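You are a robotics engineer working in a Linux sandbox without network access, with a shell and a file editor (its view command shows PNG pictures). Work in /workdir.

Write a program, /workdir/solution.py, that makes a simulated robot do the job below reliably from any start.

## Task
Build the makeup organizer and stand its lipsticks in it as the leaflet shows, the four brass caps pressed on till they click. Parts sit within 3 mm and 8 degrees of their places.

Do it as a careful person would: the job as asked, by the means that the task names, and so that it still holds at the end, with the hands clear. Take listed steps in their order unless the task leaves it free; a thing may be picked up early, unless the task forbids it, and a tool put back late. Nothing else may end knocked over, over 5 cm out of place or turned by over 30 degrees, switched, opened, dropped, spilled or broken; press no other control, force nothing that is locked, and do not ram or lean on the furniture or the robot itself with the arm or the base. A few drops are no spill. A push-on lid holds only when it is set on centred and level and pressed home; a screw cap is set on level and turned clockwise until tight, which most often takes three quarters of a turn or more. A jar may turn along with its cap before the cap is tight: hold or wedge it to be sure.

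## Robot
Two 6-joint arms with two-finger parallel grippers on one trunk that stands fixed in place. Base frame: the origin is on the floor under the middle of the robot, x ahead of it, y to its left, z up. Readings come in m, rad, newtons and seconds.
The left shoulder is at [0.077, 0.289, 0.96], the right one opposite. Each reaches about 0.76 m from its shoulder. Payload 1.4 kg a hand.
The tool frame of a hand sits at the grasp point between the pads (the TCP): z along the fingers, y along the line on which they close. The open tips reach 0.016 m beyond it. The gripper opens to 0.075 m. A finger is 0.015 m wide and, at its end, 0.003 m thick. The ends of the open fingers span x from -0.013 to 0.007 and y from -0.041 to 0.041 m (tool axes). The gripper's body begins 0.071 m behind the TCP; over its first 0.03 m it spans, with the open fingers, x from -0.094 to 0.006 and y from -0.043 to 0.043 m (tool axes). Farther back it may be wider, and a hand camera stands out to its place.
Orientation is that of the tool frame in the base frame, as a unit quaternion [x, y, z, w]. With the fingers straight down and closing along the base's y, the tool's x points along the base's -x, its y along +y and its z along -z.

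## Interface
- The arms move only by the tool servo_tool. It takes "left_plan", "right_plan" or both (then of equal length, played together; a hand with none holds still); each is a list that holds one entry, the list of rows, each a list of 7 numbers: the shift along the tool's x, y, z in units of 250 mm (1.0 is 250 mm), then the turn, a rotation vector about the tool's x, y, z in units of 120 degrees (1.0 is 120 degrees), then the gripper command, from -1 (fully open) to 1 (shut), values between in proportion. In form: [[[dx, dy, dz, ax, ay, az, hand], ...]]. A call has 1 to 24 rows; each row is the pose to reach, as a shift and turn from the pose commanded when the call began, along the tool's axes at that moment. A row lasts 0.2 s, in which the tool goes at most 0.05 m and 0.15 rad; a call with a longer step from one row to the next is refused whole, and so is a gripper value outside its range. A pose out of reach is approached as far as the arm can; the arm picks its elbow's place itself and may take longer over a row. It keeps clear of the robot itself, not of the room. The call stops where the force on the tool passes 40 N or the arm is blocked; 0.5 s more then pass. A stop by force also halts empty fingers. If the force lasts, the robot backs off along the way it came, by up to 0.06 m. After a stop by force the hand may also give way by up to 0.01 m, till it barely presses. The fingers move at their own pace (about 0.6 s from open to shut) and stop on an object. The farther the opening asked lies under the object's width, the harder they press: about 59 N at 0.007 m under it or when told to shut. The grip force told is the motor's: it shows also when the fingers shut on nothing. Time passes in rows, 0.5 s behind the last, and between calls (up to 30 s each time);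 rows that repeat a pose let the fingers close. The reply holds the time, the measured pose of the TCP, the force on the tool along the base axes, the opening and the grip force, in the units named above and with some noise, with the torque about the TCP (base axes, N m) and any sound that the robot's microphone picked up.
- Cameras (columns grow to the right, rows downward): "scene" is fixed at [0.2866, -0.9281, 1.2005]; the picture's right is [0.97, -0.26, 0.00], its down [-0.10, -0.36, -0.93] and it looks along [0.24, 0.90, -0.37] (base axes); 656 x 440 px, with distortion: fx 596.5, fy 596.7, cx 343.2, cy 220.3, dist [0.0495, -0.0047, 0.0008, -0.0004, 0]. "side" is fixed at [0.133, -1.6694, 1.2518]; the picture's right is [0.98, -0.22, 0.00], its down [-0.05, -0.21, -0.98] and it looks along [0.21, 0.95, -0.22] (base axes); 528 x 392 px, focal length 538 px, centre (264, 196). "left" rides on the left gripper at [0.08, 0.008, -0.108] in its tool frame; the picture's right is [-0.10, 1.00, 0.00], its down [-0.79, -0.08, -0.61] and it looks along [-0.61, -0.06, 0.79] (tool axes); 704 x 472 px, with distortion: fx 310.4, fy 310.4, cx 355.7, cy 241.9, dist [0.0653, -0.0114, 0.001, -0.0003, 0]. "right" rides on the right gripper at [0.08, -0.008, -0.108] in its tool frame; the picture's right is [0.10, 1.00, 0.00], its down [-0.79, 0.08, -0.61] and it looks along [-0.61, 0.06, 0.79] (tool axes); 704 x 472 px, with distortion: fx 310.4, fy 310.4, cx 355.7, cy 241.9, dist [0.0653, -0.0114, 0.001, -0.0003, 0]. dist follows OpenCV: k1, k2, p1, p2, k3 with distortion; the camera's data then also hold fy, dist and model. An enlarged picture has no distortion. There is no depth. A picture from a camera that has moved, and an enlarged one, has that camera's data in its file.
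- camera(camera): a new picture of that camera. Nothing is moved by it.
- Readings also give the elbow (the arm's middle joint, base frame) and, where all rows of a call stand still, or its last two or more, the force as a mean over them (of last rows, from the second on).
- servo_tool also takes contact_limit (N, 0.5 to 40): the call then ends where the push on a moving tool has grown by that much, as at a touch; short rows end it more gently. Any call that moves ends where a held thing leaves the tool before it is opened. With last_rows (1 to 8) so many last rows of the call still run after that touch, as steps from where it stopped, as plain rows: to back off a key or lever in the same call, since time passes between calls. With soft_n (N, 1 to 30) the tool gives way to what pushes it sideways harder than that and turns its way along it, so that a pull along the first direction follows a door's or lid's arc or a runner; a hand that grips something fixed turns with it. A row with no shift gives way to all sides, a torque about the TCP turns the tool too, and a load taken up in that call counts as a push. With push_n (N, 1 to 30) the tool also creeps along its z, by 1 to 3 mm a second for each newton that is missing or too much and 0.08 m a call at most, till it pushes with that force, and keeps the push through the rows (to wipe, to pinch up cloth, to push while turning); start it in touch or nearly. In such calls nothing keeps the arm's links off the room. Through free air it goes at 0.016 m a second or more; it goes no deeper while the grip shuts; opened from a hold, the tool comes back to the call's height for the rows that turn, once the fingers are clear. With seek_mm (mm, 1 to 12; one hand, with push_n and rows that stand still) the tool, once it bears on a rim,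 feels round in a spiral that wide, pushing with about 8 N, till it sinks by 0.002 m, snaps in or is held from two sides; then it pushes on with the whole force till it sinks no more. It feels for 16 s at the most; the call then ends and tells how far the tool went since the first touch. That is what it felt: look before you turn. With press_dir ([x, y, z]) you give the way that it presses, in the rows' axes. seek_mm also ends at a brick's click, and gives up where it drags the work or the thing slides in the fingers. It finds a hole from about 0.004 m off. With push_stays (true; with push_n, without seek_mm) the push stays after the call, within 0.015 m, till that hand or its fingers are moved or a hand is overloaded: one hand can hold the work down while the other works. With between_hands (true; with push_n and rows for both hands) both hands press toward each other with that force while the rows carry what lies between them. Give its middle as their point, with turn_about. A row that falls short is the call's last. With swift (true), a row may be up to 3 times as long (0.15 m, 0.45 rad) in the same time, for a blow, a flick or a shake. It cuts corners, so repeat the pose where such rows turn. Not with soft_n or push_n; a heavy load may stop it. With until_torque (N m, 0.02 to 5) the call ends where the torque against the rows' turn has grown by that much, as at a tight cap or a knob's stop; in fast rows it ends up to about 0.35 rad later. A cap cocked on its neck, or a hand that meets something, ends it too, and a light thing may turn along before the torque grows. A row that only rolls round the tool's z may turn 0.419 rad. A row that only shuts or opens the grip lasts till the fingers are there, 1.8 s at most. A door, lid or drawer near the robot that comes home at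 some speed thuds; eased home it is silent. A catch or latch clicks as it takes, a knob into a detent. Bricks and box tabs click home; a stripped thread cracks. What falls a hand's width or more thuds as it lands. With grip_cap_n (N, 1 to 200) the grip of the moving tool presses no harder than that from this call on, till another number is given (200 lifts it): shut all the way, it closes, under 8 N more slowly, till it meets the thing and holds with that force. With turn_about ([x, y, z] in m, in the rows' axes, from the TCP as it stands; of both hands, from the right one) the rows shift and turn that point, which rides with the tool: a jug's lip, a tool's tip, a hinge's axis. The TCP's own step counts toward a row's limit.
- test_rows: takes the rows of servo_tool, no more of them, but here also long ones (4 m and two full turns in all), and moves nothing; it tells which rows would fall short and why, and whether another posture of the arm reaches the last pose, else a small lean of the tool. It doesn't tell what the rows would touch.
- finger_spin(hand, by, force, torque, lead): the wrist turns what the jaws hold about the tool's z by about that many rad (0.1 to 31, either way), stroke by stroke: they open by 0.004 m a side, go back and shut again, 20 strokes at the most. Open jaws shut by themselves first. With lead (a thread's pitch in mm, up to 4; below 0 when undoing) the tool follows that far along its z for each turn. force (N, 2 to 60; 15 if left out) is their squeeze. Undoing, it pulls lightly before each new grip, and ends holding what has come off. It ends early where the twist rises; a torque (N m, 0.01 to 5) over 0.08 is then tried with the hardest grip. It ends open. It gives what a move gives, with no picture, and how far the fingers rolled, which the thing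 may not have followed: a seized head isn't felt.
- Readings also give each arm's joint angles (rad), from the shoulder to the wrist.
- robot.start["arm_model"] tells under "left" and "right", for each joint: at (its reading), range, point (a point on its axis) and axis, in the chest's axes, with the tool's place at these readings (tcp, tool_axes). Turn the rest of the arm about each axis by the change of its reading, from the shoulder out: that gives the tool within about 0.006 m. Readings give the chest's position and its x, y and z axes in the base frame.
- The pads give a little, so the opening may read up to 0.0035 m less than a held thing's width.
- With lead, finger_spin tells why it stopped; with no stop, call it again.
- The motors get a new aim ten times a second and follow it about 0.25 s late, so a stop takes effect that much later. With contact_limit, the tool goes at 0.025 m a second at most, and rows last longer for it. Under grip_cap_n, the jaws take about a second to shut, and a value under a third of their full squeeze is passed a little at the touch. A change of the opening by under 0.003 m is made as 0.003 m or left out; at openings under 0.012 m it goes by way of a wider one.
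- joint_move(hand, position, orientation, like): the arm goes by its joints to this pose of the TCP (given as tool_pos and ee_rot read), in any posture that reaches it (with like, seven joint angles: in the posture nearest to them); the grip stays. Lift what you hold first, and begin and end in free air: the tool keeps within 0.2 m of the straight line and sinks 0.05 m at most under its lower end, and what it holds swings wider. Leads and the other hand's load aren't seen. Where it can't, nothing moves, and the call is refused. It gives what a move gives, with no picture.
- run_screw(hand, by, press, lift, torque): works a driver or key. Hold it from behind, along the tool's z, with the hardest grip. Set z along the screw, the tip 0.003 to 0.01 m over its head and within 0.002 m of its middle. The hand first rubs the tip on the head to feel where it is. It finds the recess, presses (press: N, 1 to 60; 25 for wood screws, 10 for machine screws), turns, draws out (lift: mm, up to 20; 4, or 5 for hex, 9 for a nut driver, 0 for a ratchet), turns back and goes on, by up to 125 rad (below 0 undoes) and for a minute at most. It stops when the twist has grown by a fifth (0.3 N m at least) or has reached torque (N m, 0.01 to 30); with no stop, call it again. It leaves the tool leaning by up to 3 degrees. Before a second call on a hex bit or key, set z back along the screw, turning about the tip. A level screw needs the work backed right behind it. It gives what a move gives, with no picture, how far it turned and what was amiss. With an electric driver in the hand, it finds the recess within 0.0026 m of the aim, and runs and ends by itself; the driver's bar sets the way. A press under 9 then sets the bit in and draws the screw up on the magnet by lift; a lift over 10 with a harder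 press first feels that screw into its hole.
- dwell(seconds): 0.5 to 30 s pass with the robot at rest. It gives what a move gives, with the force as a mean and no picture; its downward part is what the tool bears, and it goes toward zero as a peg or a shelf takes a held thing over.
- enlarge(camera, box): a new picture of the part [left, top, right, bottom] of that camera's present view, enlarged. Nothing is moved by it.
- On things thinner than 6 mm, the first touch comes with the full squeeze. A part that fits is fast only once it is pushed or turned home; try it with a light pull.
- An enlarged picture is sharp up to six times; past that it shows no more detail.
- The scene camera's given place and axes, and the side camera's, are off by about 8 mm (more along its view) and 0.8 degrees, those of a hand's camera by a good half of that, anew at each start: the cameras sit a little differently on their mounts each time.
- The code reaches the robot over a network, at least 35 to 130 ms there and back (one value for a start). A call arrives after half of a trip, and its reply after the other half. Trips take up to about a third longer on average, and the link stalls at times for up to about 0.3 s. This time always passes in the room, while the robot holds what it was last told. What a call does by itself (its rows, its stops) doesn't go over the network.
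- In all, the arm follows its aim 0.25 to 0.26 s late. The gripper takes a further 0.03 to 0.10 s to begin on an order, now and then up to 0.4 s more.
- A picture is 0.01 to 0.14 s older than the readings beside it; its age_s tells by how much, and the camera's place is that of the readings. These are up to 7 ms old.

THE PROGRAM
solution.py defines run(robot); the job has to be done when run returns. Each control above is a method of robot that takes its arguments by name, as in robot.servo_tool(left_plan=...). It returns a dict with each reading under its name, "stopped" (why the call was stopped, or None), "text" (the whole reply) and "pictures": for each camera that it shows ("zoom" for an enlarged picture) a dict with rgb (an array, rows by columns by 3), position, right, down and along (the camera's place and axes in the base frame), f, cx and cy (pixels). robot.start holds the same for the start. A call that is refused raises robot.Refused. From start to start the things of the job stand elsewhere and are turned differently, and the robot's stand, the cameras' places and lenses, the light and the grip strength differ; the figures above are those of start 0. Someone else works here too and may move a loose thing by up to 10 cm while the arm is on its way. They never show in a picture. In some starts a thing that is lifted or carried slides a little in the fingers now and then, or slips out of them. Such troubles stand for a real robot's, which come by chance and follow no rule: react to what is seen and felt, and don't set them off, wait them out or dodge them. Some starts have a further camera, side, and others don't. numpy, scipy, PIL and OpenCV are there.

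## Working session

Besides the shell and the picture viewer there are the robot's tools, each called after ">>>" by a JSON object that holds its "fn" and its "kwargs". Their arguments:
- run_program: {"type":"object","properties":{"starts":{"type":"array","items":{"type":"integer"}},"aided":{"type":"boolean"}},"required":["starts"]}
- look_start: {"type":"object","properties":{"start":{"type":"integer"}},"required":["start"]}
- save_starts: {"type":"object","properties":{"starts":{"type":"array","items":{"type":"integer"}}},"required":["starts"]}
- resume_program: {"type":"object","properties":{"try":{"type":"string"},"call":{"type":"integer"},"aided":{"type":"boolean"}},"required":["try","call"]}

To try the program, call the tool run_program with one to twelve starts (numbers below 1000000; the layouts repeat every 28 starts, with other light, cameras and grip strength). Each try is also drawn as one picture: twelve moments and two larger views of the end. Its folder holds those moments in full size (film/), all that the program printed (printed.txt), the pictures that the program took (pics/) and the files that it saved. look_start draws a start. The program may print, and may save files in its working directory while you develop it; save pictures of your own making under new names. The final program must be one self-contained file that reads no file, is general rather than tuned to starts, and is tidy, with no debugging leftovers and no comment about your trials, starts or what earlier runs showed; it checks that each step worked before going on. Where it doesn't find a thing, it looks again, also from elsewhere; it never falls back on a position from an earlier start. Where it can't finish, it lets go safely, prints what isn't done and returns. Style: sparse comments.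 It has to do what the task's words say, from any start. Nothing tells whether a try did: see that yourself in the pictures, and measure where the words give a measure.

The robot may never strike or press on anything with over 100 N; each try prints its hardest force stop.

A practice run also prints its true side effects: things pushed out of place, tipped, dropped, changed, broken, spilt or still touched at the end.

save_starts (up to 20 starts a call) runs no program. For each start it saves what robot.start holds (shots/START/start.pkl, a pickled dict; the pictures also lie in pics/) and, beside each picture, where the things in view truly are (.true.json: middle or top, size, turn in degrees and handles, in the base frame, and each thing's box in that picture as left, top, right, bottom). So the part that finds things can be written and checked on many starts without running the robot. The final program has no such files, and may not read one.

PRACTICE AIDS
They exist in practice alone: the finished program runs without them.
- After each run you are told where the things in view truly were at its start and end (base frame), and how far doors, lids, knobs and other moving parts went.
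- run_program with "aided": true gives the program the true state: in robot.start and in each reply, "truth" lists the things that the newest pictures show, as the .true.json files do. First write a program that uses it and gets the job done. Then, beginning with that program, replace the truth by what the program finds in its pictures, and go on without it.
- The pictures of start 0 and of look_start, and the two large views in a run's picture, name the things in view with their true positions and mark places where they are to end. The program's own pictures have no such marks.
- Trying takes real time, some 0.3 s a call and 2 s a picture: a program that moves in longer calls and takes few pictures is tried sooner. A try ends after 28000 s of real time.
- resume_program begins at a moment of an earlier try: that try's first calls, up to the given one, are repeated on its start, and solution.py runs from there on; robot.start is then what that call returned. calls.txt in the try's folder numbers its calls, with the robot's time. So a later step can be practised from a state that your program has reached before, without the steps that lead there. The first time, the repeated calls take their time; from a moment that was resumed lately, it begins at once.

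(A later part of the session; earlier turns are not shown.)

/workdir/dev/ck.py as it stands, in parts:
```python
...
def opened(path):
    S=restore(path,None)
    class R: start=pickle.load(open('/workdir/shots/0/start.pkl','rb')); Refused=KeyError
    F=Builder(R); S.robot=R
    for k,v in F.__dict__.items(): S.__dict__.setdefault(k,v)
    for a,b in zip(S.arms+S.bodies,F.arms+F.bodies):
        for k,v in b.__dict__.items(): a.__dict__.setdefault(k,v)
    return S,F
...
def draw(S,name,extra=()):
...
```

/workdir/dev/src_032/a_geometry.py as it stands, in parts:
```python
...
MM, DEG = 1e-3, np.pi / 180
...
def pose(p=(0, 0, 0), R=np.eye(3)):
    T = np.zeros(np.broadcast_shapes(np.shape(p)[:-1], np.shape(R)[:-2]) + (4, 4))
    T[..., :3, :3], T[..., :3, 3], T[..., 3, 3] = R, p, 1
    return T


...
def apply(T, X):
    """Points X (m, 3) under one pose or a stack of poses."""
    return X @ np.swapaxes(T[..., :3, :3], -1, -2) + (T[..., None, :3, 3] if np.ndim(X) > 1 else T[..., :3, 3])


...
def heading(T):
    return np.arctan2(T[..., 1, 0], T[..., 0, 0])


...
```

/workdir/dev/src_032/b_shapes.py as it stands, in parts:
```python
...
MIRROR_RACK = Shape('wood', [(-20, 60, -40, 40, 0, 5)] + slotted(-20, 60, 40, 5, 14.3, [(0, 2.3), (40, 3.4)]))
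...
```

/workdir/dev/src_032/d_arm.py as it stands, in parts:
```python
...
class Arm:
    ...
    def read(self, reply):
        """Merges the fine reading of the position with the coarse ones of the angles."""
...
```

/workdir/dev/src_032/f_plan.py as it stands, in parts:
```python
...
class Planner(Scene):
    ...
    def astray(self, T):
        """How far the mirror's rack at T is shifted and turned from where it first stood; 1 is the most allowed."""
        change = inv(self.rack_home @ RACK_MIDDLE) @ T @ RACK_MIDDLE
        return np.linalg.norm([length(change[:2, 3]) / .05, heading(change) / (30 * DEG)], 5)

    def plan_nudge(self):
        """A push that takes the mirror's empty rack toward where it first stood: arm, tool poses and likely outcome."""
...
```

```bash
cd /workdir; python dev/drawers.py 032 | cut -c1-260; python dev/final.py 032 | cut -c1-420
```

```text
112 
    r42 t-0,2 v-1.8 T-4.5; 
    
    l35 t-0,4 v-3.0 T-4.5/-5.8; l42 t-1,-3 v2.5 T-4.6/0.2; r42 t0,-4 v2.5 T-3.6/0.2; l35 t-3,0 v2.5 T-3.6/0.2; r35 t-3,-3 v2.5 T-3.6/0.2; l47 t-0,-6 v2.5 T-3.6/0.2; l42 t-1,-3 v2.4 T-0.1/-0.2; r42 t2,14 v2.3 T-0.2/-0.2; l47 t0,10 v2.5 T-0.1/-0.2; r47 t3,12 v2.
113 
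114 
    l42 t1,-1 v2.7 T0.1; l47 t4,14 v2.6 T0.1; l35 t-2,-3 v2.2 T-0.4; l51 t2,-4 v2.7 T-0.4; l54 t1,-7 v2.7 T-0.4; l57 t2,-7 v2.7 T0.6; 
    
    l42 t1,1 v1.6 T0.2/0.6; l47 t2,12 v3.2 T0.1/-0.4; l51 t2,-5 v1.9 T0.1/-0.4;
115 
    l42 t2,1 v3.0 T-1.8; l42 t0,-1 v4.6 T-2.3; l42 t1,-2 v2.7 T-0.0; l42 t0,-4 v2.5 T-0.0; l42 t-1,-2 v1.9 T-0.0; l42 t-1,2 v1.2 T-0.0; 
    l42 t0,-1 v1.6 T-3.0/-0.0; l47 t2,-5 v1.4 T-3.0/-0.0;
116 
    r42 t1,2 v-3.0 T-5.5; r42 t2,-0 v2.4 T0.4; l42 t1,-4 v2.1 T0.4; r42 t1,-4 v2.7 T0.4; l35 t-3,-3 v2.3 T0.4; r35 t-3,-4 v2.1 T0.4; 
    l35 t-0,2 v-2.8 T0.4/-4.8; r42 t2,-2 v2.5 T0.4/0.3; l42 t1,-1 v2.3 T0.4/0.3; r35 t-2,-2 v2.3 T0.4/0.3; l35 t-3,-3 v2.4 T0.4/0.3; r35 t-3,-2 v2.3 T0.4/0.3;
117 
    l42 t2,1 v1.9 T-0.3; l42 t0,-3 v2.7 T-0.1; r42 t0,-4 v2.6 T-0.1; l47 t1,-5 v2.7 T0.9; r47 t0,-6 v2.6 T0.9; l35 t-3,-3 v2.5 T0.9; 
    r42 t1,4 v-1.2 T-4.4/0.9; r42 t-0,-3 v3.0 T-0.1/0.9; r35 t-1,12 v2.8 T0.1/0.9; r47 t-0,9 v2.6 T0.0/0.8; l42 t-1,-4 v2.5 T0.0/0.8; l35 t-0,10 v2.5 T-0.5/0.3; r42 t-1,-5 v2.4 T-0.5/0.3;
118 
    
    r42 t1,2 v2.2 T0.2; r42 t1,-3 v2.4 T0.2; l42 t1,-2 v2.3 T0.2; r47 t2,10 v2.3 T-0.4; l47 t-1,8 v2.2 T-0.4; r35 t-2,-3 v2.2 T-0.4; 
    l35 t-3,3 v-4.2 T-0.4/-6.3; l42 t1,-1 v2.5 T-0.4/0.8; r42 t1,-4 v2.4 T-0.4/0.8; l47 t1,-4 v2.8 T-0.4/0.8; r35 t-3,-3 v2.4 T-0.4/0.8; l35 t-2,-1 v2.7 T-0.4/0.8;
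119 
    l42 t-0,-2 v2.3 T0.3; l47 t4,16 v2.5 T0.2; l35 t-5,-6 v3.1 T0.2; l51 t2,13 v3.0 T0.2; l54 t3,13 v3.3 T0.4; l57 t4,16 v2.4 T0.4; 
    l35 t-4,-2 v1.8 T0.4/-0.9; l47 t0,11 v2.5 T-3.3/0.2; l42 t3,15 v2.4 T-3.8/-0.3; l51 t4,16 v2.3 T-3.8/-0.3; l54 t5,15 v2.8 T-3.8/0.7; l57 t2,-6 v0.5 T-4.3/-1.9;
120 
    l51 t-0,-4 v4.8 T0.4; l51 t2,-5 v4.8 T0.4; l47 t2,-3 v4.8 T0.3; l42 t1,-3 v4.6 T-0.1; l54 t1,10 v4.6 T-0.1; l54 t2,-6 v3.9 T-0.0; 
    l42 t0,-2 v2.6 T-0.5/0.1; l47 t4,15 v2.2 T-0.5/0.1; l51 t3,14 v2.5 T0.5/0.1; l35 t1,13 v2.5 T0.5/0.1; l54 t5,16 v2.3 T0.5/0.1; l57 t6,20 v2.7 T-0.0/-0.4;
121 
    l42 t2,-1 v2.7 T-0.6; l35 t-2,-2 v2.0 T-0.6; l47 t2,-5 v2.7 T-0.6; l51 t2,-4 v2.2 T-0.9; l54 t1,-4 v2.1 T-0.9; l57 t2,-3 v2.2 T-0.9; 
    l42 t-2,-4 v1.3 T-2.8/-0.9;
124 
    
    
    
    
    l42 t1,-2 v2.9 T0.4; r42 t0,10 v2.7 T0.4; r47 t-1,8 v2.9 T0.4; l47 t1,-5 v2.9 T0.4; l35 t-1,-1 v2.3 T-0.2; r51 t0,-8 v2.3 T-0.2; 
    r42 t1,5 v-4.7 T-7.7/-0.2; l42 t1,-3 v2.4 T-0.0/-0.2; r42 t-0,-5 v2.7 T-0.0/-0.2; r47 t-1,8 v2.5 T-0.0/0.6; l47 t3,-3 v2.4 T0.4/0.6; l47 t1,-5 v2.6 T-0.0/0.2; l35 t-2,-1 v2.5 T-0.5/-0.3; r51 t-0,-8 v2.4 T0.0/-0.3; r51 t0,-7 v2.4 T-0.9/-0.7;
134 
    l35 t-1,1 v-3.9 T-6.5; r42 t0,-3 v2.3 T0.5; l42 t0,-4 v2.9 T0.5; r47 t1,9 v2.4 T0.5; l47 t0,-5 v2.3 T0.5; r35 t-2,-3 v2.2 T0.5; 
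    r42 t1,5 v-0.9 T-3.2/-0.0;
032_start112 drawer -0.5 -0.2 777 y0 t0 | drawer 0.3 -0.1 777 y0 t0 | red 0.5 2.4 850 t0 | short 1.5 0.1 829 y0 t0 | short 1.2 0.1 829 y0 t0
032_start113 
032_start114 drawer -1.8 0.1 777 y0 t0 | drawer -0.9 0.6 777 y0 t0 | orange -1.9 -0.1 850 t0 | purple 0.9 1.0 850 t0 | wall -1.0 1.0 776 y0 t0
032_start115 drawer 1.9 0.4 777 y0 t0 | drawer 1.3 -2.6 777 y0 t0 | long 0.5 -1.5 829 y1 t0
032_start116 cap -1.0 0.7 819 t0 | cup -0.8 0.9 849 t0 | drawer -0.4 0.7 777 y0 t0 | drawer -1.8 0.9 777 y0 t0 | mirror -2.1 1.0 867 y0 t0 | orange -1.5 0.0 850 t0 | purple -1.7 0.5 850 t0 | red -1.0 1.0 850 t0 | short -1.2 -0.6 829 y0 t0 | short -1.7 0.9 829 y0 t0 | wall -1.4 0.2 776 y0 t0
032_start117 drawer 0.0 0.8 777 y0 t0 | drawer -1.0 0.0 777 y0 t0 | orange 0.7 1.3 850 t0 | wall 1.0 0.7 776 y0 t0
032_start118 cap 1.3 -1.1 819 t0 | cup -0.3 2.0 849 t0 | drawer -1.1 1.3 777 y0 t0 | drawer -0.7 0.2 777 y0 t0 | mirror -0.8 1.3 867 y0 t0 | orange 0.3 1.6 850 t0 | purple 1.3 -0.8 850 t0 | red -0.4 1.5 850 t0
032_start119 cap 0.7 1.3 819 t0 | deck 1.0 1.0 819 y0 t0 | drawer 0.8 -1.4 777 y2 t0 | drawer -0.4 -3.8 777 y0 t0 | long 0.5 1.4 829 y-1 t0 | orange -1.8 2.9 850 t0 | purple 1.0 1.8 850 t0 | red 0.9 1.8 850 t0 | wall -0.0 1.5 776 y0 t0
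032_start120 cup 1.6 1.1 849 t0 | drawer 0.0 0.7 777 y0 t0 | drawer -0.5 0.3 777 y0 t0 | long 1.0 1.3 829 y0 t0 | mirror 1.0 0.7 867 y0 t0 | orange 1.7 0.7 850 t0 | red 0.8 1.6 850 t0 | short 0.0 1.3 829 y-1 t0 | short 0.5 1.4 829 y-1 t0
032_start121 cup -2.1 -0.6 849 t0 | deck -1.4 0.3 819 y0 t0 | drawer 1.5 -0.5 777 y0 t0 | drawer -0.0 -2.0 777 y0 t0 | long -2.0 0.9 829 y0 t0 | orange -1.4 1.1 850 t0 | purple -2.2 0.9 850 t0 | red -1.8 2.6 850 t0 | short -2.0 0.8 829 y-1 t0 | short -2.0 1.1 829 y0 t0
032_start124 cup 0.2 1.5 849 t0 | drawer -0.6 -0.3 777 y0 t0 | drawer -1.3 -0.5 777 y0 t0 | mirror 1.5 0.0 867 y0 t0 | orange 0.3 1.2 850 t0 | red -0.3 -3.0 850 t0
032_start134 drawer -1.3 -0.0 777 y0 t0 | drawer 0.3 -3.2 777 y0 t0 | purple -0.2 -1.7 850 t0
```

```bash
cd /workdir; for s in 117 118 120 121 134; do echo == $s; grep -E "nudge|END rack|TROUBLE.*rack" runs/032_start$s/log.txt | cut -c1-150; done; cat dev/entry_full.py; cat dev/hook.py
```

```text
== 117
nudge right [ 19.94 -15.69  20.41]
nudged [20.23 -2.77 13.12] 1.1357831172000148
nudge right [-28.8    9.32  12.52]
nudged [-36.88  16.01   1.21] 1.0948828946753761
nudge right [-12.37   1.15  14.17]
nudged [-25.73   4.52   3.75] 1.043380258316649
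nudge right [3.58 4.51 7.94]
nudged [0.07 7.31 6.15] 1.0432158752799592
END rack [ -3.42  49.89 -22.3 ]
== 118
nudge right [-17.43   1.74  20.41]
nudged [-8.04 -1.71 -0.63] 2.4143380298725927
nudge right [ 9.97 11.71 20.41]
nudged [ 1.61 15.   16.34] 1.8728420307903717
nudge right [ 19.94 -15.69  20.41]
nudged [23.25 -0.12 15.24] 1.3677838886771159
nudge right [ 19.94 -15.69  20.41]
nudged [24.97 -2.63 15.81] 1.1349413771211492
nudge right [-10.12  20.08   5.19]
nudged [ 1.81 -1.03  0.61] 1.152942910759491
nudge right [-10.12  20.08   5.19]
nudged [ 1.3   4.59 -2.88] 1.2087721288738185
END rack [ 48.57 -23.39 -26.61]
== 120
nudge right [-17.43  -1.74 -20.41]
nudged [-20.41   8.41 -17.16] 4.999382928948119
nudge right [ -7.46  25.66 -20.41]
nudged [ -4.71  25.52 -12.97] 4.580544556700427
nudge right [  9.97 -11.71 -20.41]
nudged [ -1.4  -16.79 -16.55] 4.031391750605876
nudge right [ -7.46  25.66 -20.41]
nudged [ -4.26  27.24 -13.81] 3.5832911658826494
nudge right [  9.97 -11.71 -20.41]
nudged [  0.94 -21.51 -14.89] 3.076921969150524
nudge right [ -7.46  25.66 -20.41]
nudged [ -3.96  31.7  -12.86] 2.6549133504887297
END rack [-7.27 -7.05 79.53]
== 121
TROUBLE the mirror rack is not where it was 
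nudge right [ 9.71 17.31  8.69]
nudged [-0.87 21.05  5.4 ] 2.0602365701734744
nudge right [-7.08  0.63  7.94]
nudged [-7.97 -2.61  9.83] 1.7939323861772016
END rack [ 10.2   63.57 -53.08]
== 134
nudge right [-17.43   1.74  20.41]
nudged [-26.77   7.74   4.53] 2.5947461729317283
nudge right [ 19.94 -15.69  20.41]
nudged [21.38 -4.32 13.45] 2.1248287777918597
nudge right [ -7.46 -25.66  20.41]
nudged [ -6.3  -28.65   7.28] 1.8746885514124427
TROUBLE the mirror rack is not where it was 
nudge right [ -7.46 -25.66  20.41]
nudged [  0.34 -30.35  23.02] 1.115684871267966
TROUBLE the mirror rack has moved 
END rack [ -9.18 -18.8  -48.87]
def run(robot):
    cv2.setNumThreads(1); robot=Recorder(robot); S=Builder(robot); loop(S,85,1500)
# ---- development harness (not part of the final program)
import os as _os, pickle as _pickle, time as _time, zlib as _zlib
np.set_printoptions(precision=2, suppress=True, linewidth=220)
class Recorder:
    def __init__(s, robot):
        s.robot, s.start, s.Refused, s.n = robot, robot.start, robot.Refused, 0
        s.file = open('tape.pkl', 'wb'); s.keep('start', {}, robot.start)
    def keep(s, name, kw, r):
        if isinstance(r, dict):
            r = dict(r); r['pictures'] = {c: {**p, 'rgb': cv2.imencode('.png', p['rgb'], [cv2.IMWRITE_PNG_COMPRESSION, 1])[1]} for c, p in r['pictures'].items()}
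        _pickle.dump((name, kw, r), s.file); s.file.flush()
    def __getattr__(s, name):
        def call(**kw):
            try: r = getattr(s.robot, name)(**kw)
            except s.Refused as e: s.keep(name, kw, str(e)); log('REFUSED', name, e); raise
            s.n += 1; s.keep(name, kw, r)
            if 'truth' in r: s.truth = r['truth']
            if r.get('stopped') or r.get('heard') not in (None,'','snap'): log('EVENT',s.n,r.get('time_s'),r.get('stopped'),'|',r.get('heard'))
            return r
        return call
_log = []
def log(*a):
    if not _log: _log.append(open('log.txt', 'w'))
    print(*a, file=_log[0], flush=True)
class _Pk(_pickle.Pickler):
    def persistent_id(s, o):
        if isinstance(o, Recorder): return 'robot'
        if isinstance(o, type) and globals().get(o.__name__) is o: return ('g', o.__name__)
        if isinstance(o, Shape): return ('l', LIPSTICKS.index(o)) if o in LIPSTICKS else ('g', [k for k, v in globals().items() if v is o][0])
        if isinstance(o, View): return ('v', o.f, tuple(o.c), o.w, o.h)
def checkpoint(S, tag=''):
    name = f'ck{S.robot.n + 1}.pkl'; _Pk(open(name, 'wb')).dump(S); log('CHECKPOINT', S.robot.n, tag, 'cpu %.0f' % _time.process_time(), 'rss', __import__('resource').getrusage(0).ru_maxrss//1024)
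def restore(path, robot):
    class U(_pickle.Unpickler):
        def persistent_load(s, p):
            if p == 'robot': return robot
            if p[0] == 'v':
                v = View.__new__(View); v.f, v.c, v.w, v.h = p[1], np.array(p[2]), p[3], p[4]; return v
            return globals()[p[1]] if p[0] == 'g' else LIPSTICKS[p[1]]
    return U(open(path, 'rb')).load()
_look = Scene.look; _shots = [0]
def _look2(S, camera, points=None):
    view, seen = _look(S, camera, points); _shots[0] += 1
    if isinstance(S.robot, Recorder):
        im = view.image.astype(np.uint8)[..., ::-1].copy(); known = [b for b in S.bodies if b.known]
        f = Fit(view, [b for b in known if b in seen or b.parent is not None or b.shape.radius > .1], S.blockers)
        if f.bodies: f.sample()
        if f.count:
            f.linearise(); o, w = view.match(f.u, f.normal, f.rim, f.colours, 1.2 * max(1, view.f * MM / np.median(f.depth) / 5))
            for u, k in zip(f.u, w): cv2.circle(im, tuple(np.rint(u * 8).astype(int)), 6, (0, 255, 0) if k > .4 else (0, 0, 255), -1, cv2.LINE_AA, 3)
        cv2.imwrite('o%03d.jpg' % S.robot.n, im); log('  picture', S.robot.n)
    return view, seen
Scene.look = _look2
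_digest = Scene.digest
def _digest2(S, view):
    if type(S.robot) is not Recorder: return _digest(S, view)
    import io; buf = io.BytesIO(); g, S.glimpses = S.glimpses, []; _Pk(buf).dump(S); S.glimpses = g
    at = _log[0].tell() if _log else 0; seen = _digest(S, view)
    text = open('log.txt').read()[at:] if _log else ''
    if any(w in text for w in ('refit', 'missed', 'faint')) or any(a.held and a.held not in seen for a in S.arms) or S.move and S.move.body not in seen:
        open('snap%d.pkl' % S.robot.n, 'wb').write(buf.getvalue())
    return seen
Scene.digest = _digest2
def load(path,robot):
    S=restore('/workdir/runs/'+path,robot); robot.n=int(path.split('ck')[1][:-4])-1
    class R: start=tape0(path.split('/')[0])
    F=Builder(R)
    for k,v in F.__dict__.items(): S.__dict__.setdefault(k,v)
    for a,b in zip(S.arms,F.arms):
        for k,v in b.__dict__.items(): a.__dict__.setdefault(k,v)
    return S,F
def tape0(run):
    r=_pickle.load(open('/workdir/shots/0/start.pkl','rb')); return r
def reseat(S,F):
    m=dict(zip(F.bodies,S.bodies)); new=list(F.seats.values())
    for s in new: s.parent=m[s.parent]
    S.seats={b:min(new,key=lambda n:abs(n.T-s.T).max()) for b,s in S.seats.items()}
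    S.steps=[[m[b] for b in st] for st in F.steps]; S.drags=S.drags if isinstance(S.drags,Counter) else Counter({S.base:S.drags}); S.jobs=[]; S.workloads[:]=np.nan
def which(robot,paths):
    q=np.r_[robot.start['left_tool_pos'],robot.start['right_tool_pos']]
    def far(p):
        S=restore('/workdir/runs/'+p,robot); return abs(np.concatenate([a.chain(a.reading,a.nominal)[6][:3,3] for a in S.arms])-q).max()
    S,F=load(min(paths,key=far),robot); reseat(S,F); return S
def perturb(size):
    init=Fitting.__init__
    def new(s,arm,body,seat,attempt):
        init(s,arm,body,seat,attempt)
        if seat.parent and body.shape not in LIPSTICKS:
            d=RANDOM.choice([-1,1],3)*RANDOM.uniform(.5,1,3)*size*MM*[1,1,.7/s.lever]; s.aim[[0,1,5]]+=d; log('   perturbed',d/[MM,MM,DEG])
    Fitting.__init__=new
class Cap(BaseException): pass
_checkpoint=checkpoint; _limits={}
def checkpoint(S,tag=''):
    _checkpoint(S,tag)
    if not S.move and (_time.time()>_limits['time'] or S.robot.n>_limits['calls'] or _limits['until'](S)): raise Cap
def loop(S,minutes=85,calls=1600,until=lambda S:False):
    _limits.update(time=_time.time()+60*minutes,calls=S.robot.n+calls,until=until)
    try: S.work()
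    except Cap: log('CAPPED'); print('CAPPED')
    S.finish()
    for b,s in S.seats.items(): log('END',b.name,b in S.done-S.given_up,S.offset(b,s)/np.repeat([MM,DEG],3) if b.parent is s.parent else '')
    log('END rack',twist(inv(S.rack_home@RACK_MIDDLE)@S.racks[1].pose()@RACK_MIDDLE)[[0,1,5]]/[MM,MM,DEG])
```

```bash
cd /workdir; grep -E "^(plan|site|TROUBLE|placed|now at|rack for|CHECK)" runs/032_start113/log.txt | cut -c1-170 | head -40; echo; grep -E "^(plan|site|TROUBLE|placed|now at|rack for|took|push|nudge)" runs/032_start121/log.txt | cut -c1-170 | tail -32; cat dev/ck.py; cat dev/dryall.sh
```

```text
CHECKPOINT 23  cpu 18 rss 246
site: stay 98.4 best 37.0 ideal 36.7 left base [0.44 0.12] 10 ['red lipstick', 'cap']
plan cap left row 6 tilt 28 skew 0 0 cost 0.6 0.5 5.1 park [ 0.33 -0.15] 0 []
placed cap [ 0.27 -2.79 -0.   -0.01 -0.01 -0.  ]
CHECKPOINT 47  cpu 43 rss 294
site: stay 98.1 best 35.8 ideal 35.6 left base [0.44 0.12] 10 ['red lipstick']
plan red lipstick left row 5 tilt 20 skew 0 0 cost 0.4 0.2 7.3 park [0.35 0.65] 0 []
placed red lipstick [-1.7   0.96 -0.05 -0.14 -0.05 -0.  ]
CHECKPOINT 70  cpu 50 rss 294
site: stay 98.1 best 34.6 ideal 34.4 left base [0.44 0.12] 10 []
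now at [0.45 0.12 0.74] 11.457215272161449
CHECKPOINT 84  cpu 57 rss 294
site: stay 32.1 best 32.1 ideal 32.1
plan wall right row 6 tilt 28 skew 0 0 cost 0.2 0.3 0.6 seat []
placed wall [ 0.68  0.47 -0.09  0.13 -0.27  0.32]
CHECKPOINT 121  cpu 64 rss 294
site: stay 32.1 best 32.1 ideal 32.1
plan wall right row 27 tilt 47 skew 0 0 cost 0.8 1.1 1.9 seat []
placed wall [ 0.07  0.   -0.23 -0.03 -0.23 -0.12]
CHECKPOINT 147  cpu 75 rss 294
rack for wall now inf best 40.0 tried 9 of 902/994
site: stay 34.2 best 34.2 ideal 34.2
TROUBLE no way to move the wall 
rack for wall now inf best 40.0 tried 9 of 902/994
site: stay 34.3 best 34.3 ideal 34.3
TROUBLE no way to move the wall 
rack for wall now inf best 40.0 tried 9 of 902/994
site: stay 35.0 best 35.0 ideal 35.0
TROUBLE no way to move the wall 
rack for wall now inf best 40.0 tried 9 of 902/994
site: stay 34.4 best 34.4 ideal 34.4
TROUBLE no way to move the wall 
rack for wall now inf best 40.0 tried 9 of 902/994
site: stay 34.1 best 34.1 ideal 34.1
TROUBLE no way to move the wall 
rack for wall now inf best 40.0 tried 9 of 902/994
site: stay 34.3 best 34.3 ideal 34.3
TROUBLE no way to move the wall 
rack for wall now inf best 40.0 tried 9 of 902/994
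site: stay 34.3 best 34.3 ideal 34.3

placed cup [-0.45 -0.06  0.09 -0.31 -0.31 -0.  ]
plan purple lipstick left row 9 tilt 47 skew 0 0 cost 0.6 0.7 1.3 seat []
took purple lipstick miss 0.4 gap 19.6 22.7
placed purple lipstick [-2.56 -0.7  -0.04 -0.3   0.04  0.  ]
plan purple lipstick left row 9 tilt 47 skew 0 0 cost 0.7 0.7 1.3 seat []
took purple lipstick miss 0.5 gap 19.6 21.4
placed purple lipstick [ 1.44  0.26  0.08 -0.26 -0.24 -0.  ]
plan orange lipstick left row 8 tilt 42 skew 0 0 cost 0.4 0.6 1.0 seat []
took orange lipstick miss 1.0 gap 19.6 21.0
placed orange lipstick [ 0.3   0.61  0.02 -0.25 -0.04 -0.  ]
plan red lipstick right row 27 tilt 47 skew 0 0 cost 2.6 4.8 7.3 seat []
took red lipstick miss 0.8 gap 19.8 22.2
placed red lipstick [ 1.71  2.96  0.04  0.03 -0.07  0.  ]
plan red lipstick left row 8 tilt 42 skew 0 0 cost 1.9 8.2 10.0 seat []
TROUBLE the red lipstick is not where it was 
plan red lipstick right row 8 tilt 42 skew 0 0 cost 2.2 8.1 10.4 seat []
took red lipstick miss 1.0 gap 19.6 21.9
placed red lipstick [-0.13  1.38 -0.08 -0.16  0.    0.  ]
nudge right [ 9.71 17.31  8.69]
nudged [-0.87 21.05  5.4 ] 2.0602365701734744
nudge right [-7.08  0.63  7.94]
nudged [-7.97 -2.61  9.83] 1.7939323861772016
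push left tilt 61 cost 6.6 []
TROUBLE out of the left arm's reach 
push left tilt 61 cost 7.8 []
TROUBLE out of the left arm's reach 
push left tilt 61 cost 8.8 []
TROUBLE out of the left arm's reach 
push left tilt 61 cost 9.8 []
TROUBLE out of the left arm's reach 
push left tilt 61 cost 10.8 []
TROUBLE out of the left arm's reach 
# offline access to checkpoints
exec(open('/workdir/dev/sim.py').read().split("if __name__")[0])
import glob,os
exec(open('/workdir/dev/hook.py').read().split('_look = Scene.look')[0].replace('def log(','def _unused(').replace('globals()','ns'))
class Recorder: pass
def opened(path):
    S=restore(path,None)
    class R: start=pickle.load(open('/workdir/shots/0/start.pkl','rb')); Refused=KeyError
    F=Builder(R); S.robot=R
    for k,v in F.__dict__.items(): S.__dict__.setdefault(k,v)
    for a,b in zip(S.arms+S.bodies,F.arms+F.bodies):
        for k,v in b.__dict__.items(): a.__dict__.setdefault(k,v)
    return S,F
def surveyed(s):
    run=[r for r in glob.glob(f'/workdir/runs/02[123]_start{s}')][0]
    S,F=opened(min(glob.glob(run+'/ck*.pkl'),key=lambda p:int(p.split('ck')[-1][:-4])))
    m=dict(zip(F.bodies,S.bodies)); S.seats={m[b]:x for b,x in F.seats.items()}
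    for x in S.seats.values(): x.parent=m[x.parent]
    return S
def draw(S,name,extra=()):
    im=np.full((900,560,3),255,np.uint8); px=lambda P:np.c_[(P[:,0]-.1)*640,(.7-P[:,1])*640].astype(np.int32)
    m=S.table_mask(); [cv2.circle(im,tuple(map(int,u)),2,(235,225,215),-1) for u in px(GRID[m])]
    for b in S.bodies:
        if b.known:
            H=cv2.convexHull(px(apply(b.pose(),b.shape.hull))); cv2.polylines(im,[H],True,(0,0,200) if b.shape is CAP else (0,0,0),1)
            if b.parent is None: cv2.putText(im,b.name[:6],tuple(map(int,H[:,0].mean(0))),0,.4,(200,0,0))
    for P in extra: cv2.polylines(im,[cv2.convexHull(px(P))],True,(0,160,0),1)
    cv2.imwrite(name,im)
# dryall.sh "starts a" "starts b" flags
export OMP_NUM_THREADS=1 OPENBLAS_NUM_THREADS=1; cd /workdir
python dev/dry.py $1 $3 > /tmp/o1 2>&1 & python dev/dry.py $2 $3 > /tmp/o2 2>&1; wait
```

```bash
cd /workdir; cat > /tmp/a.py <<'EOF'
exec(open('/workdir/dev/ck.py').read())
fs=[]
for s in (117,118,120,121,134):
    p=max(glob.glob(f'/workdir/runs/032_start{s}/ck*.pkl'),key=lambda p:int(p.split('ck')[-1][:-4]))
    S,F=opened(p); r=S.racks[1]
    print(s,p[-10:],r.pose()[:2,3],heading(r.pose())/DEG,'home',S.rack_home[:2,3],heading(S.rack_home)/DEG,S.astray(r.pose()),S.plan_nudge() is not None)
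    draw(S,f'/tmp/d{s}.png',[apply(S.rack_home,MIRROR_RACK.hull)]); fs.append(cv2.imread(f'/tmp/d{s}.png')[150:750,100:520])
cv2.imwrite('/tmp/d.png',np.hstack(fs))
EOF
python /tmp/a.py; for s in 117 118 120 121 134; do echo == $s; grep -E "^(rack for|now at|plan (long|mirror))" runs/032_start$s/log.txt | cut -c1-150|head -12; done
```

```text
117 ck1246.pkl [ 0.7  -0.03] -30.194248055057166 home [ 0.69 -0.08] -7.889236294618697 1.0419170226229666 False
118 ck1064.pkl [ 0.77 -0.41] -42.97376378420871 home [ 0.73 -0.38] -16.36372787371325 1.1493333957598209 True
120 ck1101.pkl [ 0.63 -0.31] 78.89654089428674 home [ 0.62 -0.29] -0.6372374484689156 2.6511190914485088 True
121 /ck969.pkl [ 0.63 -0.13] -43.9405223424439 home [ 0.63 -0.21] 9.139035313787087 1.8362757435986876 False
134 /ck888.pkl [ 0.67 -0.23] -28.3774187565864 home [ 0.67 -0.23] 20.493933731100743 1.62939913852596 True
== 117
now at [0.47 0.09 0.74] -77.43247661061227
plan long divider right row 10 tilt 51 skew -48 12 cost 5.6 0.9 6.5 seat []
plan long divider left row 5 tilt 20 skew 0 0 cost 0.2 0.2 0.4 seat []
plan mirror right row 30 tilt 70 skew 0 10 cost 1.3 2.1 3.3 seat []
== 118
now at [ 0.5  -0.05  0.74] -94.98338043713306
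plan long divider right row 10 tilt 51 skew -48 13 cost 4.8 0.6 5.4 seat []
plan mirror right row 29 tilt 65 skew -24 10 cost 1.7 1.1 2.9 seat []
== 120
now at [ 0.46 -0.11  0.74] 175.16393121156494
rack for cap now inf best 3.6 tried 1 of 406/739 right [-10.35 -74.73  56.  ] skew 32 []
now at [ 0.6  -0.36  0.74] 53.7883823013979
plan long divider right row 6 tilt 28 skew 0 1 cost 4.3 0.2 4.6 seat []
rack for mirror now inf best 40.0 tried 0 of 25/269
rack for mirror now inf best 40.0 tried 0 of 25/269
rack for mirror now inf best 4.3 tried 1 of 95/271 right [48.1   8.85 56.  ] skew 8 []
now at [ 0.62 -0.32  0.74] 109.9405907846541
plan mirror right row 20 tilt 20 skew 55 -1 cost 2.4 0.6 2.9 seat []
== 121
now at [ 0.47 -0.05  0.74] 146.8146091051832
rack for cap now inf best 3.7 tried 2 of 440/802 right [  7.63  56.89 -60.  ] skew -48 []
plan long divider right row 7 tilt 35 skew -8 1 cost 2.7 1.0 3.7 seat []
plan mirror right row 24 tilt 47 skew 0 9 cost 0.8 0.6 1.3 seat []
== 134
now at [0.48 0.04 0.74] -85.56230458886183
plan long divider right row 26 tilt 42 skew -56 10 cost 4.7 0.8 5.5 seat []
plan mirror right row 29 tilt 65 skew -24 -10 cost 1.6 1.2 2.8 seat []
```

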